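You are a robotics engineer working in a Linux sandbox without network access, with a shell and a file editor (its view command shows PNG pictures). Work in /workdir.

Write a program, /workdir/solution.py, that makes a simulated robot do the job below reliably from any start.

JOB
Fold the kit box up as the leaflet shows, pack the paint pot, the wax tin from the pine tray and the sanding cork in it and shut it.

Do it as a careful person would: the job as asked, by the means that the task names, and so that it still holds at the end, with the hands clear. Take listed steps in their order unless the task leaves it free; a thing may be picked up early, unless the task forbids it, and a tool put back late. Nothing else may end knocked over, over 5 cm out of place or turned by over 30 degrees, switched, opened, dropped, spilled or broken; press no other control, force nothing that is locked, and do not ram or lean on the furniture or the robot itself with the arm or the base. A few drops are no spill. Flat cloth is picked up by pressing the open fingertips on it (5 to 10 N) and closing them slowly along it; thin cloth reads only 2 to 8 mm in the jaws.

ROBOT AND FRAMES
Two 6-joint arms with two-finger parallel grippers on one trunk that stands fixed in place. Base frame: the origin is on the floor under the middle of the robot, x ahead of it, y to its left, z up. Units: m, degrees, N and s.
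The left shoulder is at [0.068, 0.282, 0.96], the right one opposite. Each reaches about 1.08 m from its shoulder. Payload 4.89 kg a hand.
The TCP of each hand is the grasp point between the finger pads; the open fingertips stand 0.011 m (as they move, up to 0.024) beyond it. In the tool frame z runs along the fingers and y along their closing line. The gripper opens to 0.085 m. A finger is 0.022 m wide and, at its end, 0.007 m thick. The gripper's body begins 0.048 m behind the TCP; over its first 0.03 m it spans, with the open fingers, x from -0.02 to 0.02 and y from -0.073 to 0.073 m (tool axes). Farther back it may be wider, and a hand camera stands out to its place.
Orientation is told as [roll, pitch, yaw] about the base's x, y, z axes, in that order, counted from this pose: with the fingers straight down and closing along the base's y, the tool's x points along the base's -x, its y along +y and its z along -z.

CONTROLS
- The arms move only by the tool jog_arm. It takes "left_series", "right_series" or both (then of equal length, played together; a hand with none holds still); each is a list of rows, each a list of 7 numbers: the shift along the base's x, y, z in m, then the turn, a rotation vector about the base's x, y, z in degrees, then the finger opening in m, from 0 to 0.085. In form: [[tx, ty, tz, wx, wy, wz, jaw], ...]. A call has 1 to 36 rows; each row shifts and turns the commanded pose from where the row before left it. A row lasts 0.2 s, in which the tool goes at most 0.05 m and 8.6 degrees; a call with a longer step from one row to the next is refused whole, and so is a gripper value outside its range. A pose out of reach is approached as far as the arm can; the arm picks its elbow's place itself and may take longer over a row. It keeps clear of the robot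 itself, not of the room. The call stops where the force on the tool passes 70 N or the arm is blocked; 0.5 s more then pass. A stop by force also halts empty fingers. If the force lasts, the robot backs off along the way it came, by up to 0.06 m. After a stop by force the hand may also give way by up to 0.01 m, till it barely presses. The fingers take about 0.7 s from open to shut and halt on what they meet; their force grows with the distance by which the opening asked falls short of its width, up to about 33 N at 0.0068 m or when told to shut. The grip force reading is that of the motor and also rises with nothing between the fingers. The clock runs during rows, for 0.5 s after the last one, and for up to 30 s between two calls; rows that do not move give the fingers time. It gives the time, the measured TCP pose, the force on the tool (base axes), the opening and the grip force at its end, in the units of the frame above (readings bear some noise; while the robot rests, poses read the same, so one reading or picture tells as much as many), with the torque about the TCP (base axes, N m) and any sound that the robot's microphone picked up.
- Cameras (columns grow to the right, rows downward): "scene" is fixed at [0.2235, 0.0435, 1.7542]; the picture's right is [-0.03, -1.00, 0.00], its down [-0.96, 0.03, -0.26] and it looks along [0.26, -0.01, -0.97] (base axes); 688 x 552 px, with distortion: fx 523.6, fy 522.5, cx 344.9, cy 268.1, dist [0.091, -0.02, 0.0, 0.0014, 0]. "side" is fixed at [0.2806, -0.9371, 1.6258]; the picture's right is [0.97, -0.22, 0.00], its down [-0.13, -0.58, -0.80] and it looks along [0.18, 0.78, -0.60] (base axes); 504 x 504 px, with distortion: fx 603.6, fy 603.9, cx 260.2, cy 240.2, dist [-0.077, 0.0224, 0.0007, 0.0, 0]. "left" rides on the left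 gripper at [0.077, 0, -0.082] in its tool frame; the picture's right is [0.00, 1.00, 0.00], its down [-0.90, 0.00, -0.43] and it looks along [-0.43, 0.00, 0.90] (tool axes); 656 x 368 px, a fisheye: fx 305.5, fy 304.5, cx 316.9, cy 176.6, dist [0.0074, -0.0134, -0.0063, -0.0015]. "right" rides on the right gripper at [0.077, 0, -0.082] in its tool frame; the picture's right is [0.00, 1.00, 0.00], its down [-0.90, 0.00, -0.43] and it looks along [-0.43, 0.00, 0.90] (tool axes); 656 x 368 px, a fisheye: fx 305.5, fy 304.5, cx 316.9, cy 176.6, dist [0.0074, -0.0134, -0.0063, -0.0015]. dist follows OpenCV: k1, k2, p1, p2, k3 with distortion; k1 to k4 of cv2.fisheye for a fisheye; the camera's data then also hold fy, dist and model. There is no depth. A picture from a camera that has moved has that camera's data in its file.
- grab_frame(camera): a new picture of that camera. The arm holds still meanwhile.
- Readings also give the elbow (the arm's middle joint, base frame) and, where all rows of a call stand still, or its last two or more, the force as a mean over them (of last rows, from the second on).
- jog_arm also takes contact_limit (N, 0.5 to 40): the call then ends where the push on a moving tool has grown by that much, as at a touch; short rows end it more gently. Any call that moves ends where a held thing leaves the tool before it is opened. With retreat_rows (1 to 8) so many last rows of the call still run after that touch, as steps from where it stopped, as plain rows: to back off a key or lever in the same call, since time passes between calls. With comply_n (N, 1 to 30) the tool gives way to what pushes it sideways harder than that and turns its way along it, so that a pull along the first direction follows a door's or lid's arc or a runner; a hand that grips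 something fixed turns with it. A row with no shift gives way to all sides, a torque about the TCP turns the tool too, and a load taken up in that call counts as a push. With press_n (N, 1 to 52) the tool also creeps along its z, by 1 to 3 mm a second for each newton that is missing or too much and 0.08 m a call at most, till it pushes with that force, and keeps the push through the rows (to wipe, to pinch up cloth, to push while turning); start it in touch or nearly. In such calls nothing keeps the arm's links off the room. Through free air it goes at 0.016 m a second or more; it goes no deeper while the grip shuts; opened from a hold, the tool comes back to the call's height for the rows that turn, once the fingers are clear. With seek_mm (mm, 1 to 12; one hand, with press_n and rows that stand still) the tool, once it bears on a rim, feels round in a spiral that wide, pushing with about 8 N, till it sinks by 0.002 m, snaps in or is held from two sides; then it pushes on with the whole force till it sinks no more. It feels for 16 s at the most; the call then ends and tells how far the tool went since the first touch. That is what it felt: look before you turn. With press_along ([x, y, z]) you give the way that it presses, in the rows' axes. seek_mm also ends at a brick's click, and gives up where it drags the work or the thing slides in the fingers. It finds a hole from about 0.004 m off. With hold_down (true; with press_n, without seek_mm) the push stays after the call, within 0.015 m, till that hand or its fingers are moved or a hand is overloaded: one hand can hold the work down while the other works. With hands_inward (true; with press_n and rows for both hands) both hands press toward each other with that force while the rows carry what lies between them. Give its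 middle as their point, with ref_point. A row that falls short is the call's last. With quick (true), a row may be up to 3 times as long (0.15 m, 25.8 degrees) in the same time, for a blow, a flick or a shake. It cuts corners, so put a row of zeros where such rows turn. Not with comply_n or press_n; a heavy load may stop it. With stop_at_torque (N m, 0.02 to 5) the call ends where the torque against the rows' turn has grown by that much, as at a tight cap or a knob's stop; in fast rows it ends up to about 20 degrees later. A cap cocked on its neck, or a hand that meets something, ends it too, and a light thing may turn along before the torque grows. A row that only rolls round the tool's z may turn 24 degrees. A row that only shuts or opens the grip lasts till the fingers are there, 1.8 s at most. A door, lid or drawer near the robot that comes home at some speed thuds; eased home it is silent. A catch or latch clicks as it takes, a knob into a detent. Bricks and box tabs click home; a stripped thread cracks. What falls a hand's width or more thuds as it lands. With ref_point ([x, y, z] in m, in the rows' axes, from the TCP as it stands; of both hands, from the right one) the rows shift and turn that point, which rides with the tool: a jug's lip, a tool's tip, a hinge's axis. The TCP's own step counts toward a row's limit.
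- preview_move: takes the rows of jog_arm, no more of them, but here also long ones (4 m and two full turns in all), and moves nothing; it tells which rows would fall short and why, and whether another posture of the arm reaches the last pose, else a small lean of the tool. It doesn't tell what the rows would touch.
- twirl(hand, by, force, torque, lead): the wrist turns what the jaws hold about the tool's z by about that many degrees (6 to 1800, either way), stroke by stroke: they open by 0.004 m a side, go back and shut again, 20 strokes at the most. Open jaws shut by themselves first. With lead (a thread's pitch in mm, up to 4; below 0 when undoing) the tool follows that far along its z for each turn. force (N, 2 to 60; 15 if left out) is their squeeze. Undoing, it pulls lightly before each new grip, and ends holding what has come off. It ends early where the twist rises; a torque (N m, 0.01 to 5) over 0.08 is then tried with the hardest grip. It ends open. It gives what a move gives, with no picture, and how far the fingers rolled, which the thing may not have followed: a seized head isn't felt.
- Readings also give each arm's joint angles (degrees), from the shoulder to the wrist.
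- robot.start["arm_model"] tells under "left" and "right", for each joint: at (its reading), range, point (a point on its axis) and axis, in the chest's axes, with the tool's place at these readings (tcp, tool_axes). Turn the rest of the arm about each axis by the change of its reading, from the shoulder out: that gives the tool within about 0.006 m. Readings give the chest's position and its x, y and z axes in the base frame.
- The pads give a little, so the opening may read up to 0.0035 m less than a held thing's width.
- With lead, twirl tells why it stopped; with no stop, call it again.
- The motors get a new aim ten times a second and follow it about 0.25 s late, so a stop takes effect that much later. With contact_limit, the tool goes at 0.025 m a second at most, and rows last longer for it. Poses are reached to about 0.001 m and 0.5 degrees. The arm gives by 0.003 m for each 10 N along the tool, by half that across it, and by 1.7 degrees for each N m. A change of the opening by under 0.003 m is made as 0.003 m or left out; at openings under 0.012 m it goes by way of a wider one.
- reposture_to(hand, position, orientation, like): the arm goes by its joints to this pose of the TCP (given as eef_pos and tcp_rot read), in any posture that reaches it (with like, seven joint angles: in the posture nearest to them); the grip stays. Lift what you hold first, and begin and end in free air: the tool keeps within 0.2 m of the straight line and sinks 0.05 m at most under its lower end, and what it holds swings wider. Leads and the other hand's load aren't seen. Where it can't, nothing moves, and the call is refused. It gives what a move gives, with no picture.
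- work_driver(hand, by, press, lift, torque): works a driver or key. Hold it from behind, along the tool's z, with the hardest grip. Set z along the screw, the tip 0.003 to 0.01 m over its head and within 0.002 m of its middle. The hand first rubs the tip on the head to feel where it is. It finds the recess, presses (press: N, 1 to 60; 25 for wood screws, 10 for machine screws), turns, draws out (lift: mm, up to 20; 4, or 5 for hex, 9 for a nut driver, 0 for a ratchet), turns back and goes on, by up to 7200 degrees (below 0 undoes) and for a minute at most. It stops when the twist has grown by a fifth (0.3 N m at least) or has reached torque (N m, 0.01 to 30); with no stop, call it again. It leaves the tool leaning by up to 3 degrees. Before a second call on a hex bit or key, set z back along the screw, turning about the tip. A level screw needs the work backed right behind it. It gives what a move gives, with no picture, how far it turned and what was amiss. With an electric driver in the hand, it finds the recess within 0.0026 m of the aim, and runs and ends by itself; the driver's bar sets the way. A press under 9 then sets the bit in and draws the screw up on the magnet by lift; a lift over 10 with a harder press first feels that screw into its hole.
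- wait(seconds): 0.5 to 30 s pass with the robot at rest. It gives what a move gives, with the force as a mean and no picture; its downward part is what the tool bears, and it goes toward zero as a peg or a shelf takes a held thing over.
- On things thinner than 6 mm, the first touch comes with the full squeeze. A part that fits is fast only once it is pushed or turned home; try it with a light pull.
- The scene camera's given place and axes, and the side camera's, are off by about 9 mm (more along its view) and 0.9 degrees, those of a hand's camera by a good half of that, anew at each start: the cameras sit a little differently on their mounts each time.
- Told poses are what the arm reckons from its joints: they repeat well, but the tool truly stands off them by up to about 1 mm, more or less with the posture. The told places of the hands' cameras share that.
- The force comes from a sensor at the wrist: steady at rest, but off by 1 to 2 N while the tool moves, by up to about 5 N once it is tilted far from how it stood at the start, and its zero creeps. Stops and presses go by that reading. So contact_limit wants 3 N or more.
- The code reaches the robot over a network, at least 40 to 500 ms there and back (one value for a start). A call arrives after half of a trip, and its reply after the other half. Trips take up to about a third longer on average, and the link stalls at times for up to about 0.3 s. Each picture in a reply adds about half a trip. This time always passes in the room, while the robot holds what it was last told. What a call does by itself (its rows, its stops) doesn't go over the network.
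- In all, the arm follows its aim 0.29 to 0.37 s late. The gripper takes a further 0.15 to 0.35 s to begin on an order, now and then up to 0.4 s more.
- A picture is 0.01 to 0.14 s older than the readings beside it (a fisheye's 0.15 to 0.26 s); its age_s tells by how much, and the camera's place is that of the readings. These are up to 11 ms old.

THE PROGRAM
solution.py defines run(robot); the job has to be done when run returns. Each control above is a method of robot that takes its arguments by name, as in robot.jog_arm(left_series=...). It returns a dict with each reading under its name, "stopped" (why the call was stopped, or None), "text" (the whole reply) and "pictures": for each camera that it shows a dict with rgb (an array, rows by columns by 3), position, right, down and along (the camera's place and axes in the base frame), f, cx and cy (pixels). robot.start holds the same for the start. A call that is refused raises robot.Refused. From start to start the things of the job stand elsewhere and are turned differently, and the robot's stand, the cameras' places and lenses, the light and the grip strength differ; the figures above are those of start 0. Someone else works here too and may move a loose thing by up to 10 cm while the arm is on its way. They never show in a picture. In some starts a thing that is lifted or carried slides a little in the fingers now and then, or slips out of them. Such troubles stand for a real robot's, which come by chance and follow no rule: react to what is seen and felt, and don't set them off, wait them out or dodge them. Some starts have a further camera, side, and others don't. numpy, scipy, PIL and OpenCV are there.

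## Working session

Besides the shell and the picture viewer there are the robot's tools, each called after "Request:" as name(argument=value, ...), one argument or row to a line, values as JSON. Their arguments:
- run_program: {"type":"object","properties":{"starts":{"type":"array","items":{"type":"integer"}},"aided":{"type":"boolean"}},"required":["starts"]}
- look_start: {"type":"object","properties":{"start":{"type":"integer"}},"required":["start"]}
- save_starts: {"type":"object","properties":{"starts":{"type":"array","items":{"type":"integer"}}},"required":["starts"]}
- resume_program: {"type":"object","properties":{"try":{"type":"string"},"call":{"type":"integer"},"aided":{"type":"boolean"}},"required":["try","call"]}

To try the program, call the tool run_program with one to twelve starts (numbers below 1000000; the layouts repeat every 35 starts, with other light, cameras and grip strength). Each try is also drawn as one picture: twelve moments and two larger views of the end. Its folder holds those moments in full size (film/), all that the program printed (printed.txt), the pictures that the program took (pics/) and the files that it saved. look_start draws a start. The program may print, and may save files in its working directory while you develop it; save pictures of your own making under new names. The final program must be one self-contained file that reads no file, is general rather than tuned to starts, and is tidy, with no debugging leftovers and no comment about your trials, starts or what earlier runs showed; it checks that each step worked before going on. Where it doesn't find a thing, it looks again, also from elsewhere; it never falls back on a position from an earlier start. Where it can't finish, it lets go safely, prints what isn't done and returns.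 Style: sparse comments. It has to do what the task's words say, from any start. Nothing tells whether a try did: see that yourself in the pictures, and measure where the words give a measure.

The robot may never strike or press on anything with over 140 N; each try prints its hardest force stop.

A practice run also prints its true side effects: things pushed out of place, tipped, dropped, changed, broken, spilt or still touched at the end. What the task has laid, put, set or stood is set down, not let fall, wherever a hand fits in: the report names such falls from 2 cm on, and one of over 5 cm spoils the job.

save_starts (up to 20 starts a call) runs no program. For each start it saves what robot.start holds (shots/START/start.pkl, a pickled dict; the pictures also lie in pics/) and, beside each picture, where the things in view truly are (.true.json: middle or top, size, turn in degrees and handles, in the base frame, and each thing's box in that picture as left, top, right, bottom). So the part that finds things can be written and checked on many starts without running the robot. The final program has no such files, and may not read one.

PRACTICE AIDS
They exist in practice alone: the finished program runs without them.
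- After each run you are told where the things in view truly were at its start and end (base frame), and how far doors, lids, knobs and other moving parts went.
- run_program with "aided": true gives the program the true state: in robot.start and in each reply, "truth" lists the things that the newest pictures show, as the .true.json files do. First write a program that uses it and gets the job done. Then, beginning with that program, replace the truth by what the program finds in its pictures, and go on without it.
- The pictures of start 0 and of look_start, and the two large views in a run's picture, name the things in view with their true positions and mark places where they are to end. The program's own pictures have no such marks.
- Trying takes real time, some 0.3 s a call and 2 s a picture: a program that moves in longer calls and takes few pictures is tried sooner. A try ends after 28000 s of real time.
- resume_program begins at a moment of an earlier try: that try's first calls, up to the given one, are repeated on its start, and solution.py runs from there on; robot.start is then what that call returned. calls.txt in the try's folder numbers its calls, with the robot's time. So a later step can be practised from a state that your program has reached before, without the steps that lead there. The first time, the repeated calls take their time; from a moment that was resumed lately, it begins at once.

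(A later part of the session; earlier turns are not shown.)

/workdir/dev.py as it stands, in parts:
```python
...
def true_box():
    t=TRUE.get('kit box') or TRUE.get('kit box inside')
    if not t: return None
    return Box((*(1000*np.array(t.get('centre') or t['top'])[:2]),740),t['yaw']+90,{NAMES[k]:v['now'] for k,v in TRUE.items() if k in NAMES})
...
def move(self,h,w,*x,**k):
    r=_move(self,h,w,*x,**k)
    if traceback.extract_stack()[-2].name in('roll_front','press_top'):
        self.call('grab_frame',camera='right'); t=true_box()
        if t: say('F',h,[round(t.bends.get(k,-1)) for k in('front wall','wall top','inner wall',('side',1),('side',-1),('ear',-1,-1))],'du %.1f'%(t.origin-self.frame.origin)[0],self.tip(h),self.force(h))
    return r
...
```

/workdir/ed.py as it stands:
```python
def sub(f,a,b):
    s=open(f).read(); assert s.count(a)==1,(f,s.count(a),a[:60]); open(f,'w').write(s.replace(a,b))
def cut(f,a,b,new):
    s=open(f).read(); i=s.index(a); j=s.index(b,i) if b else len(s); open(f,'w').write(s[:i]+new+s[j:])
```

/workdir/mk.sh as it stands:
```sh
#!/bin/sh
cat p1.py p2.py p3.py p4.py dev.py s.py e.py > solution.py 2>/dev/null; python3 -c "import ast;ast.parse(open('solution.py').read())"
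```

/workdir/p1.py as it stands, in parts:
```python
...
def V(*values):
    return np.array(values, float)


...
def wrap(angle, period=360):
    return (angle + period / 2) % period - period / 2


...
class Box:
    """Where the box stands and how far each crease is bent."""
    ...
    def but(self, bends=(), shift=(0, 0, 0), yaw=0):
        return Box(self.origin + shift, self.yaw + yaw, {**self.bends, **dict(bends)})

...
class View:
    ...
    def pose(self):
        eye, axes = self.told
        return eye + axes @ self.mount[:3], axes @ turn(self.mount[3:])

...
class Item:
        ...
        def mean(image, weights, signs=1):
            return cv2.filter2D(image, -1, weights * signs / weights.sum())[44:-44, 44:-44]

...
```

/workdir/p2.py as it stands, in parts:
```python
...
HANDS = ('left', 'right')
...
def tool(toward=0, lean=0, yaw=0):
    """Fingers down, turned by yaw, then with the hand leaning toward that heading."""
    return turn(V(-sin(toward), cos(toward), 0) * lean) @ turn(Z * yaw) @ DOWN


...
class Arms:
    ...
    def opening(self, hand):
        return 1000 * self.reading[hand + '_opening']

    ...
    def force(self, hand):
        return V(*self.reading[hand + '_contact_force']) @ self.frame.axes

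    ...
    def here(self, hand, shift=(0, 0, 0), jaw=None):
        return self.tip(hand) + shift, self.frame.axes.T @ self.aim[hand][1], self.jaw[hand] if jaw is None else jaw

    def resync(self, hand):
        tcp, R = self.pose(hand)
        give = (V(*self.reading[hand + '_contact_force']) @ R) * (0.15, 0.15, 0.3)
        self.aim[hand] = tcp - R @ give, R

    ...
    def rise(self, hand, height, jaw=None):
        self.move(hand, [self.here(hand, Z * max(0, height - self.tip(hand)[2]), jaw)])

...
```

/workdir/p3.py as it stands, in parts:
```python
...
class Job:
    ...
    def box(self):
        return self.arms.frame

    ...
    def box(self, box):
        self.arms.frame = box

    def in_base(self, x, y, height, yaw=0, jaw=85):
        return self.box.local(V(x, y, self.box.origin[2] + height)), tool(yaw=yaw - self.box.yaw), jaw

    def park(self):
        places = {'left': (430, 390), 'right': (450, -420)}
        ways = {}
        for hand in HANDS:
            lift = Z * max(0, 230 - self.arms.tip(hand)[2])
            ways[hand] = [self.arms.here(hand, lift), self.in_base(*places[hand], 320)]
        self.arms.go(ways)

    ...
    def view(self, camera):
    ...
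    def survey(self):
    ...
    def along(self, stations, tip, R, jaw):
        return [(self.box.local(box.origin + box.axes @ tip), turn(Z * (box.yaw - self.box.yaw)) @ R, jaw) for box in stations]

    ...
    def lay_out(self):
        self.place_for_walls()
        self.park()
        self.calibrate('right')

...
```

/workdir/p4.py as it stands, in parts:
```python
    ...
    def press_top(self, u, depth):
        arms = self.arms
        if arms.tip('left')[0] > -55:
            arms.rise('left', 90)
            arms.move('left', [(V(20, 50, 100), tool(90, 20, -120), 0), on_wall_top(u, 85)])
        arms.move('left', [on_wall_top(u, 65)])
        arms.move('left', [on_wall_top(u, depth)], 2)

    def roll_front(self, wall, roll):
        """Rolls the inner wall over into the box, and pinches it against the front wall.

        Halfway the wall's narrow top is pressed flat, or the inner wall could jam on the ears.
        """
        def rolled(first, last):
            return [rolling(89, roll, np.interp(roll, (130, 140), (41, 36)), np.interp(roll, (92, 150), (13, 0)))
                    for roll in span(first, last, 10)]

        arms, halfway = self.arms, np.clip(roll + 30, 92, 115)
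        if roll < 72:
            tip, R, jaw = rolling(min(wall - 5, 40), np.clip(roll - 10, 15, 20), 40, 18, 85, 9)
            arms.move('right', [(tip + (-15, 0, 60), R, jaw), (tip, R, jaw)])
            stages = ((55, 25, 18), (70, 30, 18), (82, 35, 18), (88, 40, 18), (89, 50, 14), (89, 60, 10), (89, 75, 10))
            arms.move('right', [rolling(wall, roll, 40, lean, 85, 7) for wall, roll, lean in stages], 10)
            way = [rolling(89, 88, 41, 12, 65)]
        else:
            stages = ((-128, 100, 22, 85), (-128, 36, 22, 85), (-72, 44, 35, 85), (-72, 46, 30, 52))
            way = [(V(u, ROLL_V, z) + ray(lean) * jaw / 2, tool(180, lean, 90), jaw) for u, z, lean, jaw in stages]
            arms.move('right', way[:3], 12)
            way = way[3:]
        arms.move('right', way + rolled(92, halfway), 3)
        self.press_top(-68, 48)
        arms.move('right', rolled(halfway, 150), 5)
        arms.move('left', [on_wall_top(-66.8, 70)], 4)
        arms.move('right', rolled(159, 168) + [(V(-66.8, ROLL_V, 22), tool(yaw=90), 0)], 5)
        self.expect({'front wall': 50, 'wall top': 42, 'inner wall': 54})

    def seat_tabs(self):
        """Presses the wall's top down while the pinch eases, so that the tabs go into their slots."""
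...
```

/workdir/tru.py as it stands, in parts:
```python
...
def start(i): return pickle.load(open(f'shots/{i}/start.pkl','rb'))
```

```bash
cd /workdir; for d in runs/062_*; do echo $d; grep -E "\] F |TROUBLE|heard|^\[.*\] right \[" $d/log.txt | cut -c1-150; done
```

```text
runs/062_start7014
[65 113s] right [ 1.4  4.9 -7.4 -0.   0.6  0.4] z 740.5
[232 488s] F right [48, 1, 30, 85, 85, 89] du -2.2 [-183.1  -42.    56.4] [-0.  -0.1  0.4]
[234 493s] F right [90, 12, 63, 85, 85, 91] du -2.2 [-78.7 -41.5  60.2] [-1.6  0.9  1.4]
[236 497s] F right [90, 11, 80, 85, 85, 91] du -2.2 [-49.1 -40.8  51.7] [-1.7 -0.2  1.4]
[239 501s] F left [90, 10, 81, 85, 85, 90] du -1.2 [-68.   40.9  84.4] [ 0.2 -0.8 -0.5]
[241 503s] F left [90, 10, 81, 85, 85, 90] du -1.2 [-67.6  40.7  64.5] [-0.  -1.1 -0.1]
[243 506s] F left [89, 83, 27, 90, 92, 100] du -1.2 [-64.3  40.8  58.9] [ 1.9 -2.6 31. ]
[245 510s] F right [89, 86, 62, 89, 89, 90] du -0.2 [-59.7 -41.3  24.4] [-2.3  0.2  2. ]
[248 514s] F left [89, 84, 65, 89, 89, 90] du -0.2 [-67.   40.1  69.3] [-0.2 -1.1 -0.3]
[250 517s] F right [90, 74, 107, 89, 89, 90] du 0.8 [-66.5 -42.   22.9] [-0.1  0.7 -0.5]
[253 520s] F left [90, 74, 107, 89, 89, 90] du 1.8 [-66.8  40.1  64.4] [ 0.1 -1.4 -0.6]
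[255 524s] F left [90, 78, 102, 89, 89, 90] du 0.8 [-66.3  39.8  58.2] [-6.1 -2.4 28. ]
[256 526s] jog_arm  ['heard: click, click']
runs/062_start7025
[67 115s] right [-1.6 -1.2 -6.2 -0.1  0.4  0.3] z 740.3
[241 507s] F right [48, 1, 30, 87, 86, 88] du -1.6 [-182.5  -43.1   57.1] [ 0.3 -0.6  0.8]
[243 512s] F right [90, 12, 62, 87, 86, 90] du -1.6 [-77.9 -42.6  61.5] [-0.4 -0.7  2. ]
[245 515s] F right [90, 11, 81, 87, 86, 90] du -1.6 [-48.6 -42.9  52.3] [-1.  -0.6  1.7]
[248 520s] F left [90, 10, 82, 87, 86, 90] du -0.6 [-67.2  40.4  84.9] [ 0.8  0.4 -0.7]
[250 521s] F left [90, 10, 82, 87, 86, 90] du -0.6 [-67.6  40.   65.2] [ 0.6 -0.3  0. ]
[252 524s] F left [88, 90, 51, 89, 89, 90] du -0.6 [-64.   40.6  56.6] [ 4.8 -0.5 26. ]
[254 528s] F right [89, 98, 53, 90, 90, 90] du 1.4 [-58.1 -42.6  24.7] [ 0.5 -0.5  0.6]
[256 530s] F left [89, 88, 61, 89, 89, 90] du -0.6 [-66.9  39.9  69.9] [ 0.7  0.2 -1. ]
[258 532s] F right [90, 74, 106, 89, 89, 90] du 1.4 [-66.5 -42.9  22.2] [ 0.2 -0.2  1.1]
[261 536s] F left [90, 74, 106, 89, 89, 90] du 1.4 [-66.9  40.   65.6] [0.9 0.4 0.1]
[263 539s] F left [90, 75, 105, 89, 89, 90] du 1.4 [-65.9  40.   58.1] [-7.2 -1.8 31.7]
[265 544s] jog_arm  ['heard: click, click']
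runs/062_start8003
[92 170s] right [-4.4 -0.8  1.   0.1 -0.4  0.3] z 740.4
[257 546s] F right [47, 1, 30, 86, 84, 88] du -1.7 [-184.9  -41.9   56.4] [0.6 0.2 1.6]
[259 550s] F right [91, 12, 62, 86, 84, 91] du -1.7 [-79.1 -41.9  61.8] [-0.6  0.   2.5]
[261 554s] F right [90, 11, 80, 85, 84, 91] du -1.7 [-49.7 -42.5  53. ] [-0.5  0.   1.9]
[264 559s] F left [90, 10, 81, 85, 84, 90] du -1.7 [-67.7  40.1  84.6] [-0.4  0.3  0.3]
[266 560s] F left [90, 10, 81, 85, 84, 91] du -1.7 [-67.8  40.   64.8] [-0.7 -0.1 -0.2]
[268 564s] F left [90, 83, 19, 89, 92, 106] du -1.7 [-63.9  40.1  58. ] [ 1.   0.2 30.7]
[270 568s] F right [89, 96, 59, 90, 90, 90] du -1.7 [-56.7 -41.8  31.3] [ 5.8 -1.1 12.4]
[273 572s] F left [89, 85, 65, 89, 89, 90] du -2.7 [-67.4  40.8  69.3] [-0.8 -0.6 -0.5]
[275 574s] F right [90, 73, 106, 89, 89, 90] du -1.7 [-68.4 -41.3  22.1] [0.5 0.2 2.1]
[278 578s] F left [90, 74, 106, 89, 89, 90] du 0.3 [-67.4  40.7  65. ] [-0.4 -0.1  0.3]
[280 581s] F left [90, 79, 102, 89, 89, 90] du 0.3 [-66.6  40.6  58.1] [-5.2  1.1 33.7]
[281 584s] jog_arm  ['heard: click, click']
runs/062_start8018
[66 110s] right [ 2.7  1.2  4.4 -0.4  0.2 -0.2] z 740.5
[217 447s] F right [48, 1, 29, 85, 86, 88] du -0.2 [-183.3  -42.    56.4] [ 0.5  0.6 -0.1]
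[219 452s] F right [90, 13, 61, 85, 86, 91] du -0.2 [-78.7 -41.4  60.8] [-0.6 -0.5  1.5]
[221 455s] F right [90, 11, 81, 85, 86, 90] du -0.2 [-48.2 -41.4  51.8] [-0.1  0.5  1. ]
[224 460s] F left [90, 10, 82, 85, 86, 90] du -0.2 [-67.7  40.4  85.1] [0.1 1.1 0. ]
[226 461s] F left [90, 10, 82, 85, 86, 90] du -0.2 [-68.   40.6  65.2] [ 0.2  1.  -0.2]
[228 464s] F left [90, 77, 26, 91, 88, 94] du -0.2 [-64.6  40.4  58.6] [ 1.   1.2 30.4]
[230 467s] F right [91, 29, 98, 92, 88, 95] du -0.2 [-55.2 -41.1  36.3] [ 2.8 -4.8 26.8]
[232 469s] F left [88, 58, 93, 88, 88, 90] du 0.8 [-66.6  40.1  69.6] [-0.2  1.  -0.2]
[234 471s] F right [90, 70, 110, 88, 88, 90] du 1.8 [-66.5 -41.7  20.5] [ 0.1 -0.4  0. ]
[237 475s] F left [90, 70, 110, 89, 89, 90] du 0.8 [-66.6  40.1  64.7] [-0.   0.9  0.1]
[239 478s] F left [90, 70, 110, 89, 89, 90] du 0.8 [-66.1  39.7  59. ] [-4.   0.7 32.2]
[241 482s] jog_arm  ['heard: click, click']
```

```bash
cd /workdir; python3 - <<'E'
exec(open('ed.py').read())
sub('p4.py',"""        self.press_top(-68, 48)
""","""        self.press_top(-68, 48)
        arms.move('left', [arms.here('left', (-1, 0, 1))] * 3, 4)
""")
E
cat > e.py <<'E'
def run(robot):
    j=Job(robot); a=j.arms
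    j.view('right'); j.view('left'); j.view('scene'); t=true_box(); j.box=t.but(shift=V(*OFF))
    for h in HANDS: a.resync(h)
    a.jaw['left']=0
    j.roll_front(48,31); j.seat_tabs()
    print(''.join(l[l.index(']')+1:] for l in open('log.txt')))
E
echo "OFF=(0.2,0,0.5)" > s.py; ./mk.sh
```

```text
(no output)
```

Request:
resume_program(
  try="062_start8018",
  call=215,
  aided=true,
)

```text
start 8018: the program ran to its end; ended at 497 s after 37 calls; force stops 0; side effects: none; picture: runs/063_start8018/film.png
truly, at the start (base frame, m): kit box middle [0.511, 0.127, 0.741], turned -43.0 degrees; paint pot middle [0.36, -0.136, 0.756], turned -100.0 degrees; kit box inside top [0.511, 0.128, 0.742], turned -43.0 degrees; wax tin middle [0.435, -0.149, 0.754], turned -100.0 degrees; sanding cork middle [0.512, -0.163, 0.754], turned -100.0 degrees; kit box right back ear middle [0.656, 0.122, 0.741], turned to 0.0 degrees (shut 90.0, open 0.0); kit box back wall middle [0.576, 0.198, 0.741], turned to -0.0 degrees (shut 90.0, open 0.0); kit box right side middle [0.591, 0.052, 0.741], turned to -0.0 degrees (shut 90.0, open 0.0); kit box right lid wing middle [0.715, 0.199, 0.741], turned to 0.0 degrees (shut 90.0, open 0.0); kit box lid middle [0.639, 0.265, 0.741], turned to 0.0 degrees (shut 90.0, open 0.0); kit box left back ear middle [0.496, 0.272, 0.741], turned to 0.0 degrees (shut 90.0, open 0.0); kit box right front ear middle [0.525, -0.018, 0.741], turned to -0.0 degrees (shut 90.0, open 0.0); kit box front wall middle [0.445, 0.057, 0.741], turned to -0.0 degrees (shut 90.0, open 0.0); pine tray middle [0.437, -0.15, 0.746], turned -100.0 degrees; kit box lid flap middle [0.7, 0.33, 0.741], turned to 0.0 degrees (shut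 90.0, open 0.0); kit box left lid wing middle [0.568, 0.336, 0.741], turned to 0.0 degrees (shut 90.0, open 0.0)
truly, at the end (base frame, m): kit box middle [0.478, 0.155, 0.741], turned -87.0 degrees; paint pot middle [0.36, -0.136, 0.756], turned -100.0 degrees; kit box inside top [0.479, 0.155, 0.742], turned -87.0 degrees; wax tin middle [0.435, -0.149, 0.754], turned -100.0 degrees; sanding cork middle [0.512, -0.163, 0.754], turned -100.0 degrees; kit box right front ear middle [0.413, 0.097, 0.768], turned to 89.6 degrees (shut 90.0, open 0.0); kit box inner wall middle [0.413, 0.152, 0.768], turned to 90.7 degrees (shut 90.0, open 0.0); kit box front wall middle [0.408, 0.152, 0.768], turned to 89.5 degrees (shut 90.0, open 0.0); kit box wall top middle [0.41, 0.152, 0.794], turned to 88.5 degrees (shut 90.0, open 0.0); kit box right side middle [0.482, 0.072, 0.768], turned to 89.2 degrees (shut 90.0, open 0.0); kit box left front ear middle [0.407, 0.206, 0.768], turned to 89.6 degrees (shut 90.0, open 0.0); kit box right back ear middle [0.548, 0.103, 0.768], turned to 88.0 degrees (shut 90.0, open 0.0); kit box left side middle [0.473, 0.239, 0.768], turned to 89.2 degrees (shut 90.0, open 0.0); kit box left back ear middle [0.543, 0.214, 0.768], turned to 87.5 degrees (shut 90.0, open 0.0); kit box back wall middle [0.574, 0.16, 0.741], turned to -0.0 degrees (shut 90.0, open 0.0); kit box lid middle [0.666, 0.165, 0.741], turned to 0.0 degrees (shut 90.0, open 0.0)
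truly, parts that move: kit box right back ear turns from 90 (shut) to 0 (open) degrees: 0 at the start, -18.8 to 154.7 on the way, 88 at the end; kit box back wall turns from 90 (shut) to 0 (open) degrees: -0 at the start, -0.1 to -0 on the way, -0 at the end; kit box right side turns from 90 (shut) to 0 (open) degrees: -0 at the start, -0 to 145.9 on the way, 89.2 at the end; kit box right lid wing turns from 90 (shut) to 0 (open) degrees: 0 at the start, 0 to 0 on the way, 0 at the end; kit box lid turns from 90 (shut) to 0 (open) degrees: 0 at the start, 0 to 0 on the way, 0 at the end; kit box left back ear turns from 90 (shut) to 0 (open) degrees: 0 at the start, -18 to 153.7 on the way, 87.5 at the end; kit box right front ear turns from 90 (shut) to 0 (open) degrees: -0 at the start, -18.8 to 154.4 on the way, 89.6 at the end; kit box front wall turns from 90 (shut) to 0 (open) degrees: -0 at the start, -0 to 90.5 on the way, 89.5 at the end
 F right [48, 1, 29, 85, 86, 88] du -0.2 [-183.7  -41.9   56.9] [ 0.3  0.9 -0.1]
 F right [90, 13, 61, 85, 86, 91] du -0.2 [-79.  -42.4  60.9] [-0.8  0.3  1.6]
 F right [90, 11, 80, 85, 86, 90] du -0.2 [-48.5 -42.4  52.1] [-0.5  0.2  0.7]
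 F left [90, 10, 82, 85, 86, 90] du -0.2 [-67.5  40.   84.8] [0.5 1.  0. ]
 F left [90, 10, 82, 85, 86, 90] du -0.2 [-67.6  40.   65.1] [0.4 0.8 0.4]
 F left [90, 80, 23, 91, 88, 94] du -0.2 [-64.6  40.1  58.5] [ 0.7  0.1 29.6]
 F left [90, 62, 40, 87, 88, 91] du -0.2 [-64.6  40.   59.9] [-0.3  0.4  4.4]
 F right [89, 72, 79, 88, 88, 90] du 1.8 [-58.7 -42.3  24.2] [0.5 0.3 0.6]
 F left [88, 72, 78, 88, 88, 90] du 0.8 [-66.1  40.   69. ] [0.  0.5 0.1]
 F right [90, 73, 108, 89, 89, 90] du -0.2 [-67.5 -42.1  21.9] [-0.  -0.4 -0.1]
 F left [90, 73, 108, 89, 89, 90] du -0.2 [-66.7  39.8  64.7] [0.2 0.8 0.1]
 F left [90, 74, 106, 89, 89, 90] du -0.2 [-65.6  39.8  59. ] [-7.7 -2.  34.8]
 jog_arm  ['heard: click, click']
```

```bash
cd /workdir; sed -n 250,258p runs/062_start8003/calls.txt; cat > e.py <<'E'
def run(robot):
    j=Job(robot); a=j.arms
    j.view('right'); j.view('left'); j.view('scene'); t=true_box(); j.box=t.but(shift=V(*OFF))
    for h in HANDS: a.resync(h)
    a.jaw['left']=0
    j.roll_front(48,31); j.seat_tabs()
    print(''.join(l[l.index(']')+1:] for l in list(open('log.txt'))[5:]))
E
echo "OFF=(3.8,1,1.2)" > s.py; ./mk.sh
```

```text
250 535.6 s wait
251 537.6 s jog_arm
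252 538.7 s jog_arm
253 541.4 s jog_arm
254 542.7 s wait
255 543.0 s grab_frame
256 545.7 s jog_arm
257 546.0 s grab_frame
258 550.3 s jog_arm
```

Request:
resume_program(
  try="062_start8003",
  call=255,
  aided=true,
)

```text
start 8003: the program ran to its end; ended at 598 s after 37 calls; force stops 0; side effects: none; picture: runs/064_start8003/film.png
truly, at the start (base frame, m): kit box middle [0.446, 0.189, 0.741], turned 52.0 degrees; paint pot middle [0.318, -0.01, 0.756], turned -102.0 degrees; kit box inside top [0.445, 0.189, 0.742], turned 52.0 degrees; wax tin middle [0.393, -0.025, 0.754], turned -102.0 degrees; sanding cork middle [0.469, -0.04, 0.754], turned -102.0 degrees; kit box right back ear middle [0.437, 0.334, 0.741], turned to 0.0 degrees (shut 90.0, open 0.0); kit box right side middle [0.513, 0.276, 0.741], turned to -0.0 degrees (shut 90.0, open 0.0); kit box right front ear middle [0.59, 0.217, 0.741], turned to -0.0 degrees (shut 90.0, open 0.0); kit box right lid wing middle [0.355, 0.385, 0.741], turned to 0.0 degrees (shut 90.0, open 0.0); kit box back wall middle [0.37, 0.247, 0.741], turned to -0.0 degrees (shut 90.0, open 0.0); pine tray middle [0.395, -0.025, 0.746], turned -102.0 degrees; kit box lid middle [0.296, 0.304, 0.741], turned to 0.0 degrees (shut 90.0, open 0.0); kit box front wall middle [0.523, 0.13, 0.741], turned to -0.0 degrees (shut 90.0, open 0.0); kit box wall top middle [0.545, 0.112, 0.741], turned to -0.0 degrees (shut 90.0, open 0.0); kit box left front ear middle [0.456, 0.043, 0.741], turned to -0.0 degrees (shut 90.0, open 0.0); kit box inner wall middle [0.568, 0.095, 0.741], turned to 0.0 degrees (shut 90.0, open 0.0)
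truly, at the end (base frame, m): kit box middle [0.419, 0.153, 0.741], turned -87.0 degrees; paint pot middle [0.318, -0.012, 0.756], turned -101.0 degrees; kit box inside top [0.42, 0.153, 0.742], turned -87.0 degrees; wax tin middle [0.392, -0.026, 0.754], turned -101.0 degrees; sanding cork middle [0.469, -0.041, 0.754], turned -101.0 degrees; kit box right front ear middle [0.354, 0.096, 0.768], turned to 89.6 degrees (shut 90.0, open 0.0); kit box inner wall middle [0.354, 0.15, 0.768], turned to 88.2 degrees (shut 90.0, open 0.0); kit box front wall middle [0.349, 0.15, 0.768], turned to 89.5 degrees (shut 90.0, open 0.0); kit box wall top middle [0.351, 0.15, 0.794], turned to 91.0 degrees (shut 90.0, open 0.0); kit box right side middle [0.423, 0.07, 0.768], turned to 89.3 degrees (shut 90.0, open 0.0); kit box left front ear middle [0.349, 0.204, 0.768], turned to 89.6 degrees (shut 90.0, open 0.0); kit box right back ear middle [0.489, 0.101, 0.768], turned to 88.0 degrees (shut 90.0, open 0.0); kit box left side middle [0.414, 0.237, 0.768], turned to 89.3 degrees (shut 90.0, open 0.0); pine tray middle [0.394, -0.027, 0.746], turned -101.0 degrees; kit box left back ear middle [0.484, 0.212, 0.768], turned to 88.2 degrees (shut 90.0, open 0.0); kit box back wall middle [0.515, 0.158, 0.741], turned to -0.2 degrees (shut 90.0, open 0.0)
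truly, parts that move: kit box right back ear turns from 90 (shut) to 0 (open) degrees: 0 at the start, -21.8 to 154.5 on the way, 88 at the end; kit box right side turns from 90 (shut) to 0 (open) degrees: -0 at the start, -0 to 146.9 on the way, 89.3 at the end; kit box right front ear turns from 90 (shut) to 0 (open) degrees: -0 at the start, -21.9 to 154.7 on the way, 89.6 at the end; kit box right lid wing turns from 90 (shut) to 0 (open) degrees: 0 at the start, 0 to 0.1 on the way, 0.1 at the end; kit box back wall turns from 90 (shut) to 0 (open) degrees: -0 at the start, -0.8 to -0 on the way, -0.2 at the end; kit box lid turns from 90 (shut) to 0 (open) degrees: 0 at the start, 0 to 0 on the way, -0 at the end; kit box front wall turns from 90 (shut) to 0 (open) degrees: -0 at the start, -0 to 92.1 on the way, 89.5 at the end; kit box wall top turns from 90 (shut) to 0 (open) degrees: -0 at the start, -0 to 91.1 on the way, 91 at the end
 F left [92, 59, 28, 85, 85, 110] du -0.8 [-63.6  40.3  59.1] [ 0.8  0.3 34.3]
 F left [91, 49, 45, 87, 87, 94] du -0.8 [-64.7  40.4  60.4] [-2.4 -0.2  3.8]
 F right [89, 55, 96, 87, 87, 90] du 2.2 [-57.2 -42.2  26.2] [ 1.7 -0.2  2.9]
 F left [89, 55, 95, 87, 87, 90] du 1.2 [-66.5  39.6  69.7] [-0.2  0.5 -0.4]
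 F right [90, 62, 118, 88, 88, 90] du 0.2 [-66.6 -42.2  21.9] [0.8 0.3 0.5]
 F left [90, 61, 119, 88, 88, 90] du -0.8 [-66.6  40.1  64.6] [-1.  -0.  -0.2]
 F left [90, 62, 118, 88, 88, 90] du -0.8 [-65.8  39.6  58.4] [-3.8 -2.3 33.2]
 jog_arm  ['heard: click, click']
```

```bash
cd /workdir; echo "OFF=(-2.5,-1,-0.8)" > s.py; ./mk.sh
```

```text
(no output)
```

Request:
resume_program(
  try="062_start8003",
  call=255,
  aided=true,
)

```text
start 8003: the program ran to its end; ended at 598 s after 37 calls; force stops 0; side effects: none; picture: runs/065_start8003/film.png
truly, at the start (base frame, m): kit box middle [0.446, 0.189, 0.741], turned 52.0 degrees; paint pot middle [0.318, -0.01, 0.756], turned -102.0 degrees; kit box inside top [0.445, 0.189, 0.742], turned 52.0 degrees; wax tin middle [0.393, -0.025, 0.754], turned -102.0 degrees; sanding cork middle [0.469, -0.04, 0.754], turned -102.0 degrees; kit box right back ear middle [0.437, 0.334, 0.741], turned to 0.0 degrees (shut 90.0, open 0.0); kit box right side middle [0.513, 0.276, 0.741], turned to -0.0 degrees (shut 90.0, open 0.0); kit box right front ear middle [0.59, 0.217, 0.741], turned to -0.0 degrees (shut 90.0, open 0.0); kit box right lid wing middle [0.355, 0.385, 0.741], turned to 0.0 degrees (shut 90.0, open 0.0); kit box back wall middle [0.37, 0.247, 0.741], turned to -0.0 degrees (shut 90.0, open 0.0); pine tray middle [0.395, -0.025, 0.746], turned -102.0 degrees; kit box lid middle [0.296, 0.304, 0.741], turned to 0.0 degrees (shut 90.0, open 0.0); kit box front wall middle [0.523, 0.13, 0.741], turned to -0.0 degrees (shut 90.0, open 0.0); kit box wall top middle [0.545, 0.112, 0.741], turned to -0.0 degrees (shut 90.0, open 0.0); kit box left front ear middle [0.456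, 0.043, 0.741], turned to -0.0 degrees (shut 90.0, open 0.0); kit box inner wall middle [0.568, 0.095, 0.741], turned to 0.0 degrees (shut 90.0, open 0.0)
truly, at the end (base frame, m): kit box middle [0.413, 0.154, 0.741], turned -87.0 degrees; paint pot middle [0.318, -0.012, 0.756], turned -101.0 degrees; kit box inside top [0.414, 0.154, 0.742], turned -87.0 degrees; wax tin middle [0.392, -0.026, 0.754], turned -101.0 degrees; sanding cork middle [0.469, -0.041, 0.754], turned -101.0 degrees; kit box right front ear middle [0.348, 0.096, 0.768], turned to 89.6 degrees (shut 90.0, open 0.0); kit box inner wall middle [0.348, 0.151, 0.768], turned to 88.9 degrees (shut 90.0, open 0.0); kit box front wall middle [0.343, 0.15, 0.768], turned to 89.5 degrees (shut 90.0, open 0.0); kit box wall top middle [0.346, 0.151, 0.794], turned to 90.4 degrees (shut 90.0, open 0.0); kit box right side middle [0.417, 0.07, 0.768], turned to 89.4 degrees (shut 90.0, open 0.0); kit box left front ear middle [0.343, 0.205, 0.768], turned to 89.6 degrees (shut 90.0, open 0.0); kit box right back ear middle [0.484, 0.101, 0.768], turned to 88.0 degrees (shut 90.0, open 0.0); pine tray middle [0.394, -0.027, 0.746], turned -101.0 degrees; kit box left side middle [0.409, 0.237, 0.768], turned to 89.4 degrees (shut 90.0, open 0.0); kit box left back ear middle [0.479, 0.212, 0.768], turned to 88.3 degrees (shut 90.0, open 0.0); kit box back wall middle [0.509, 0.158, 0.741], turned to -0.0 degrees (shut 90.0, open 0.0)
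truly, parts that move: kit box right back ear turns from 90 (shut) to 0 (open) degrees: 0 at the start, 0 to 88.1 on the way, 88 at the end; kit box right side turns from 90 (shut) to 0 (open) degrees: -0 at the start, -0 to 91.5 on the way, 89.4 at the end; kit box right front ear turns from 90 (shut) to 0 (open) degrees: -0 at the start, -0 to 95.9 on the way, 89.6 at the end; kit box right lid wing turns from 90 (shut) to 0 (open) degrees: 0 at the start, 0 to 0 on the way, 0 at the end; kit box back wall turns from 90 (shut) to 0 (open) degrees: -0 at the start, -0.5 to 0.4 on the way, -0 at the end; kit box lid turns from 90 (shut) to 0 (open) degrees: 0 at the start, 0 to 0.1 on the way, 0 at the end; kit box front wall turns from 90 (shut) to 0 (open) degrees: -0 at the start, -0 to 90.5 on the way, 89.5 at the end; kit box wall top turns from 90 (shut) to 0 (open) degrees: -0 at the start, -0 to 91.1 on the way, 90.4 at the end
 F left [88, 86, 30, 89, 92, 96] du 2.5 [-64.4  40.5  59. ] [ 0.5  0.8 33.4]
 F left [88, 67, 42, 87, 88, 90] du 2.5 [-65.2  40.9  60.9] [-1.  -2.1  4.3]
 F right [89, 70, 85, 88, 88, 90] du 2.5 [-58.1 -42.2  25.7] [1.6 0.2 2.7]
 F left [89, 71, 81, 88, 88, 90] du 1.5 [-65.8  40.2  69.2] [-0.8 -0.1 -0.2]
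 F right [90, 74, 107, 89, 89, 90] du -0.5 [-67.3 -42.4  21.8] [1.1 0.1 0.4]
 F left [90, 74, 107, 89, 89, 90] du -0.5 [-65.8  40.2  64. ] [-0.8  0.1 -0.3]
 F left [90, 83, 98, 89, 89, 90] du -0.5 [-65.2  40.1  59. ] [-4.4 -2.4 36.8]
 jog_arm  ['heard: click, click']
```

```bash
cd /workdir; cat p1.py p2.py p3.py p4.py > final_065.py; cat > e.py <<'E'
def run(robot):
    j=Job(robot); a=j.arms
    j.survey()
    c=a.call
    def call(control,**k):
        j0=a.reading['left_joint angles']; p0=a.pose('left')[0]
        r=c(control,**k)
        if control=='jog_arm' and any(f.name=='drag' for f in traceback.extract_stack()) and len(k['left_series'])>9 and 'contact_limit' not in k and p0[2]<780:
            rows=np.array(k['left_series'])
            print('call',LOG['n'],'from',p0,j0,'to',a.pose('left')[0],r['left_joint angles'],'F',r['left_contact_force'],'T',r['left_ft_torque'],r['stopped'],r['left_opening'])
            if r['stopped']: print((rows[:12,:6]*[1e3,1e3,1e3,1,1,1]).round(1).tolist()); print(r['text'][:900]); raise SystemExit
        return r
    a.call=call
    try: j.lay_out()
    except SystemExit: pass
E
echo "" > s.py; ./mk.sh
```

```text
(no output)
```

Request:
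run_program(
  starts=[7001,1],
  aided=true,
)

```text
start 7001: the program ran to its end; ended at 99 s after 66 calls; force stops 0; side effects: none; picture: runs/066_start7001/film.png
truly, at the start (base frame, m): kit box middle [0.366, 0.197, 0.741], turned -82.0 degrees; paint pot middle [0.407, -0.102, 0.756], turned 120.0 degrees; kit box inside top [0.367, 0.197, 0.742], turned -82.0 degrees; wax tin middle [0.341, -0.14, 0.754], turned 120.0 degrees; sanding cork middle [0.273, -0.178, 0.754], turned 120.0 degrees; kit box lid flap middle [0.641, 0.234, 0.741], turned to 0.0 degrees (shut 90.0, open 0.0); kit box left lid wing middle [0.544, 0.322, 0.741], turned to 0.0 degrees (shut 90.0, open 0.0); kit box lid middle [0.553, 0.222, 0.741], turned to 0.0 degrees (shut 90.0, open 0.0); kit box left back ear middle [0.446, 0.318, 0.741], turned to 0.0 degrees (shut 90.0, open 0.0); box leaflet middle [0.867, -0.017, 0.873], turned -95.0 degrees; yellow t-shirt middle [0.889, 0.307, 0.775], its own corners (two of the hem, then the upper outer ends) [[0.913, 0.247, 0.741], [0.866, 0.297, 0.741], [0.899, 0.412, 0.741], [0.928, 0.331, 0.741]], the middle of its top edge [0.91, 0.322, 0.817], 17% lying open; kit box back wall middle [0.462, 0.21, 0.741], turned to -0.0 degrees (shut 90.0, open 0.0); kit box right lid wing middle [0.57, 0.123, 0.741], turned to 0.0 degrees (shut 90.0, open 0.0); kit box right back ear middle [0.475, 0.101, 0.741], turned to 0.0 degrees (shut 90.0, open 0.0); kit box left side middle [0.352, 0.306, 0.741], turned to -0.0 degrees (shut 90.0, open 0.0); pine tray middle [0.339, -0.141, 0.746], turned 120.0 degrees
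truly, at the end (base frame, m): kit box middle [0.451, 0.169, 0.741], turned -86.0 degrees; paint pot middle [0.407, -0.102, 0.756], turned 120.0 degrees; kit box inside top [0.453, 0.169, 0.742], turned -86.0 degrees; wax tin middle [0.341, -0.14, 0.754], turned 120.0 degrees; sanding cork middle [0.273, -0.178, 0.754], turned 120.0 degrees; kit box right side middle [0.458, 0.059, 0.741], turned to 0.1 degrees (shut 90.0, open 0.0); kit box right back ear middle [0.554, 0.066, 0.741], turned to 0.1 degrees (shut 90.0, open 0.0); kit box right front ear middle [0.362, 0.053, 0.741], turned to 0.1 degrees (shut 90.0, open 0.0); kit box right lid wing middle [0.65, 0.081, 0.741], turned to 0.0 degrees (shut 90.0, open 0.0); kit box back wall middle [0.547, 0.175, 0.741], turned to 0.0 degrees (shut 90.0, open 0.0); pine tray middle [0.339, -0.141, 0.746], turned 120.0 degrees; kit box front wall middle [0.355, 0.163, 0.741], turned to 0.0 degrees (shut 90.0, open 0.0); kit box lid middle [0.64, 0.181, 0.741], turned to -0.0 degrees (shut 90.0, open 0.0); kit box wall top middle [0.327, 0.161, 0.741], turned to -0.0 degrees (shut 90.0, open 0.0); kit box inner wall middle [0.298, 0.159, 0.741], turned to -0.0 degrees (shut 90.0, open 0.0); kit box left side middle [0.444, 0.279, 0.741], turned to 0.2 degrees (shut 90.0, open 0.0)
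truly, parts that move: kit box lid flap turns from 90 (shut) to 0 (open) degrees: 0 at the start, 0 to 0 on the way, 0 at the end; kit box left lid wing turns from 90 (shut) to 0 (open) degrees: 0 at the start, 0 to 0 on the way, 0 at the end; kit box lid turns from 90 (shut) to 0 (open) degrees: 0 at the start, 0 to 0 on the way, -0 at the end; kit box left back ear turns from 90 (shut) to 0 (open) degrees: 0 at the start, 0 to 0.1 on the way, 0.1 at the end; kit box back wall turns from 90 (shut) to 0 (open) degrees: -0 at the start, -0 to -0 on the way, 0 at the end; kit box right lid wing turns from 90 (shut) to 0 (open) degrees: 0 at the start, 0 to 0 on the way, 0 at the end; kit box right back ear turns from 90 (shut) to 0 (open) degrees: 0 at the start, 0 to 0.1 on the way, 0.1 at the end; kit box left side turns from 90 (shut) to 0 (open) degrees: -0 at the start, -0 to 0.2 on the way, 0.2 at the end
call 40 from [368.3 195.7 753.5] [15.4, 17.4, 0.0, 143.3, 160.7, 89.8, 22.8] to [464.1 159.7 750.9] [16.7, 25.8, 0.0, 127.4, 153.4, 90.2, 17.1] F [-6.9, 2.6, 17.4] T [0.0, 0.01, 0.06] None 0.088

start 1: the program ran to its end; ended at 120 s after 76 calls; force stops 0; side effects: none; picture: runs/066_start1/film.png
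truly, at the start (base frame, m): kit box middle [0.366, 0.197, 0.741], turned -82.0 degrees; paint pot middle [0.407, -0.103, 0.756], turned 119.0 degrees; kit box inside top [0.368, 0.197, 0.742], turned -82.0 degrees; wax tin middle [0.341, -0.14, 0.754], turned 120.0 degrees; sanding cork middle [0.273, -0.178, 0.754], turned 120.0 degrees; kit box lid middle [0.553, 0.222, 0.741], turned to 0.0 degrees (shut 90.0, open 0.0); kit box back wall middle [0.462, 0.21, 0.741], turned to -0.0 degrees (shut 90.0, open 0.0); pine tray middle [0.339, -0.141, 0.746], turned 120.0 degrees; kit box left lid wing middle [0.544, 0.322, 0.741], turned to 0.0 degrees (shut 90.0, open 0.0); kit box left back ear middle [0.447, 0.318, 0.741], turned to 0.0 degrees (shut 90.0, open 0.0); kit box right lid wing middle [0.57, 0.123, 0.741], turned to 0.0 degrees (shut 90.0, open 0.0); kit box lid flap middle [0.641, 0.233, 0.741], turned to 0.0 degrees (shut 90.0, open 0.0); kit box right back ear middle [0.475, 0.101, 0.741], turned to 0.0 degrees (shut 90.0, open 0.0); kit box left side middle [0.352, 0.306, 0.741], turned to -0.0 degrees (shut 90.0, open 0.0); kit box right side middle [0.381, 0.088, 0.741], turned to -0.0 degrees (shut 90.0, open 0.0); box leaflet middle [0.867, -0.017, 0.873], turned -95.0 degrees
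truly, at the end (base frame, m): kit box middle [0.465, 0.162, 0.741], turned -90.0 degrees; paint pot middle [0.407, -0.103, 0.756], turned 119.0 degrees; kit box inside top [0.466, 0.162, 0.742], turned -90.0 degrees; wax tin middle [0.341, -0.14, 0.754], turned 120.0 degrees; sanding cork middle [0.273, -0.178, 0.754], turned 120.0 degrees; kit box right side middle [0.465, 0.052, 0.741], turned to 0.2 degrees (shut 90.0, open 0.0); kit box right back ear middle [0.56, 0.052, 0.741], turned to 0.1 degrees (shut 90.0, open 0.0); kit box right front ear middle [0.368, 0.052, 0.741], turned to 0.1 degrees (shut 90.0, open 0.0); kit box right lid wing middle [0.657, 0.062, 0.741], turned to 0.0 degrees (shut 90.0, open 0.0); kit box back wall middle [0.561, 0.162, 0.741], turned to -0.0 degrees (shut 90.0, open 0.0); pine tray middle [0.339, -0.141, 0.746], turned 120.0 degrees; kit box lid middle [0.653, 0.162, 0.741], turned to 0.0 degrees (shut 90.0, open 0.0); kit box front wall middle [0.368, 0.162, 0.741], turned to 0.0 degrees (shut 90.0, open 0.0); kit box wall top middle [0.34, 0.162, 0.741], turned to -0.0 degrees (shut 90.0, open 0.0); kit box inner wall middle [0.311, 0.162, 0.741], turned to -0.0 degrees (shut 90.0, open 0.0); kit box lid flap middle [0.742, 0.162, 0.741], turned to 0.0 degrees (shut 90.0, open 0.0)
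truly, parts that move: kit box lid turns from 90 (shut) to 0 (open) degrees: 0 at the start, 0 to 0 on the way, 0 at the end; kit box back wall turns from 90 (shut) to 0 (open) degrees: -0 at the start, -0 to -0 on the way, -0 at the end; kit box left lid wing turns from 90 (shut) to 0 (open) degrees: 0 at the start, 0 to 0 on the way, 0 at the end; kit box left back ear turns from 90 (shut) to 0 (open) degrees: 0 at the start, 0 to 0.1 on the way, 0.1 at the end; kit box right lid wing turns from 90 (shut) to 0 (open) degrees: 0 at the start, 0 to 0 on the way, 0 at the end; kit box lid flap turns from 90 (shut) to 0 (open) degrees: 0 at the start, 0 to 0 on the way, 0 at the end; kit box right back ear turns from 90 (shut) to 0 (open) degrees: 0 at the start, 0 to 0.1 on the way, 0.1 at the end; kit box left side turns from 90 (shut) to 0 (open) degrees: -0 at the start, -0 to 0.1 on the way, -0 at the end
call 40 from [366.3 195.1 752.6] [15.5, 17.5, 0.0, 143.6, 161.2, 89.9, 22.9] to [464.3 160.4 749.6] [16.5, 26.0, 0.0, 127.4, 153.4, 90.1, 16.8] F [-5.6, 2.7, 15.8] T [-0.01, 0.02, 0.1] None 0.0882
```

```bash
cd /workdir; sed -n 36,43p runs/054_start7001/calls.txt; cat runs/054_start7001/printed.txt; cat > solution.py <<'E'
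def run(robot):
    print(robot.start['text'][:1200])
    robot.grab_frame(camera='left')
E
```

```text
36 54.8 s jog_arm
37 55.8 s jog_arm
38 59.1 s jog_arm
39 60.7 s jog_arm
40 62.7 s jog_arm
41 64.6 s jog_arm
42 66.8 s jog_arm
43 68.8 s jog_arm
Trouble with laying it out: stopped in row 7 (left hand): the force on the tool passed its limit at 70 N (the readings are from after the stop); the commanded pose is now the measured one
The box is folded, packed and shut.
```

Request:
resume_program(
  try="054_start7001",
  call=40,
)

```text
start 7001: the program ran to its end; ended at 63 s after 1 calls; force stops 1, the hardest at 70 N; side effects: kit box is still touched; picture: runs/067_start7001/film.png
truly, at the start (base frame, m): kit box middle [0.366, 0.197, 0.741], turned -82.0 degrees; paint pot middle [0.407, -0.102, 0.756], turned 120.0 degrees; kit box inside top [0.367, 0.197, 0.742], turned -82.0 degrees; wax tin middle [0.341, -0.14, 0.754], turned 120.0 degrees; sanding cork middle [0.273, -0.178, 0.754], turned 120.0 degrees; kit box lid flap middle [0.641, 0.234, 0.741], turned to 0.0 degrees (shut 90.0, open 0.0); kit box left lid wing middle [0.544, 0.322, 0.741], turned to 0.0 degrees (shut 90.0, open 0.0); kit box lid middle [0.553, 0.222, 0.741], turned to 0.0 degrees (shut 90.0, open 0.0); kit box left back ear middle [0.446, 0.318, 0.741], turned to 0.0 degrees (shut 90.0, open 0.0); box leaflet middle [0.867, -0.017, 0.873], turned -95.0 degrees; yellow t-shirt middle [0.889, 0.307, 0.775], its own corners (two of the hem, then the upper outer ends) [[0.913, 0.247, 0.741], [0.866, 0.297, 0.741], [0.899, 0.412, 0.741], [0.928, 0.331, 0.741]], the middle of its top edge [0.91, 0.322, 0.817], 17% lying open; kit box back wall middle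 [0.462, 0.21, 0.741], turned to -0.0 degrees (shut 90.0, open 0.0); kit box right lid wing middle [0.57, 0.123, 0.741], turned to 0.0 degrees (shut 90.0, open 0.0); kit box right back ear middle [0.475, 0.101, 0.741], turned to 0.0 degrees (shut 90.0, open 0.0); kit box left side middle [0.352, 0.306, 0.741], turned to -0.0 degrees (shut 90.0, open 0.0); pine tray middle [0.339, -0.141, 0.746], turned 120.0 degrees
truly, at the end (base frame, m): kit box middle [0.38, 0.193, 0.741], turned -83.0 degrees; paint pot middle [0.407, -0.102, 0.756], turned 120.0 degrees; kit box inside top [0.382, 0.193, 0.742], turned -83.0 degrees; wax tin middle [0.341, -0.14, 0.754], turned 120.0 degrees; sanding cork middle [0.273, -0.178, 0.754], turned 120.0 degrees; kit box back wall middle [0.476, 0.205, 0.741], turned to 0.0 degrees (shut 90.0, open 0.0); kit box front wall middle [0.285, 0.181, 0.741], turned to 0.3 degrees (shut 90.0, open 0.0); kit box right side middle [0.394, 0.084, 0.741], turned to 0.2 degrees (shut 90.0, open 0.0); kit box left side middle [0.367, 0.302, 0.741], turned to 0.1 degrees (shut 90.0, open 0.0); kit box wall top middle [0.256, 0.177, 0.741], turned to 0.0 degrees (shut 90.0, open 0.0); kit box right back ear middle [0.489, 0.096, 0.741], turned to 0.1 degrees (shut 90.0, open 0.0); kit box left back ear middle [0.461, 0.314, 0.741], turned to 0.1 degrees (shut 90.0, open 0.0); kit box right front ear middle [0.298, 0.072, 0.741], turned to 0.3 degrees (shut 90.0, open 0.0); kit box left front ear middle [0.271, 0.29, 0.741], turned to 0.1 degrees (shut 90.0, open 0.0); kit box inner wall middle [0.228, 0.174, 0.741], turned to -0.0 degrees (shut 90.0, open 0.0); kit box lid middle [0.568, 0.217, 0.741], turned to -0.0 degrees (shut 90.0, open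 0.0)
truly, parts that move: kit box lid flap turns from 90 (shut) to 0 (open) degrees: 0 at the start, 0 to 0 on the way, -0 at the end; kit box left lid wing turns from 90 (shut) to 0 (open) degrees: 0 at the start, 0 to 0 on the way, 0 at the end; kit box lid turns from 90 (shut) to 0 (open) degrees: 0 at the start, 0 to 0 on the way, -0 at the end; kit box left back ear turns from 90 (shut) to 0 (open) degrees: 0 at the start, 0 to 0.1 on the way, 0.1 at the end; kit box back wall turns from 90 (shut) to 0 (open) degrees: -0 at the start, -0 to -0 on the way, 0 at the end; kit box right lid wing turns from 90 (shut) to 0 (open) degrees: 0 at the start, 0 to 0 on the way, 0 at the end; kit box right back ear turns from 90 (shut) to 0 (open) degrees: 0 at the start, 0 to 0.1 on the way, 0.1 at the end; kit box left side turns from 90 (shut) to 0 (open) degrees: -0 at the start, -0 to 0.1 on the way, 0.1 at the end
time_s: 62.7
left_eef_pos: [0.3869, 0.1887, 0.753]
left_tcp_rot: [0.6, -0.1, 6.6]
left_contact_force: [0.2, 0.6, 2.8]
left_ft_torque: [-0.06, -0.06, 0.01]
left_opening: 0.0857
left_gripper_force: 0.7
left_joint angles: [16.1, 19.1, 0.0, 140.0, 158.9, 90.6, 22.7]
left_elbow: [0.1921, 0.375, 1.3619]
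right_eef_pos: [0.4496, -0.4201, 1.0716]
right_tcp_rot: [0.0, 0.0, 0.1]
right_contact_force: [0.3, 0.5, 1.0]
right_ft_torque: [-0.08, 0.04, -0.01]
right_opening: 0.0851
right_gripper_force: 0.1
right_joint angles: [-20.1, -16.7, 0.0, 114.6, 97.8, 90.0, -20.2]
right_elbow: [-0.052, -0.371, 1.3671]
left joints allow a turn about the tool's z of: [190.0, -150.0]
chest position: [0.0, 0.0, 0.96]
chest axes: [[1.0, -0.0001, 0.0001], [0.0001, 1.0, 0.0], [-0.0001, 0.0, 1.0]]
stops so far: 1, the hardest at 70 N
stopped in row 7 (left hand): the force on the tool passed its limit at 70 N (the readings are from after the stop); the commanded pose is now the measured one
```

```bash
cd /workdir; cat > e.py <<'E'
def run(robot):
    j=Job(robot); a=j.arms; j.park()
    res={}
    def truth():
        a.call('grab_frame',camera='left'); j.box=true_box().but(shift=0.3*Z)
    a.move('left',[j.in_base(400,190,110)]); truth()
    for i in range(NUM):
        for var in VARS:
            step,jaw,deep=var
            for goal in (Box((465,160,740.3),0),Box((366,197,740.3),8)):
                tip,R=V(0,0,0),tool()
                a.move('left',[(tip+40*Z,R,jaw),(tip+7*Z,R,jaw)])
                a.move('left',[(tip-5*Z,R,jaw)],2,contact_limit=4)
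                tip=tip+Z*(a.tip('left')[2]-deep)
                stop=0
                try: a.move('left',[(tip,R,jaw)]*2+j.along([goal],tip,R,jaw),step)
                except Trouble as e: stop=1
                f=a.force('left')[2]; o=a.opening('left')
                a.rise('left',60); truth()
                res.setdefault(var,[]).append((stop,np.linalg.norm((j.box.origin-goal.origin)[:2]),abs(wrap(j.box.yaw-goal.yaw)),f,o))
    for var,r in res.items():
        r=np.array(r); ok=r[r[:,0]==0]
        print(var,'stops',int(r[:,0].sum()),'of',len(r),'miss mean/max',ok[:,1].mean().round(1),ok[:,1].max().round(1),'yaw',ok[:,2].mean().round(1),'F',np.percentile(ok[:,3],[0,50,100]),'open',np.median(ok[:,4]))
E
echo "NUM=10; VARS=[(12,85,7.5),(6,85,7.5),(12,72,7.5)]" > s.py; ./mk.sh
```

```text
(no output)
```

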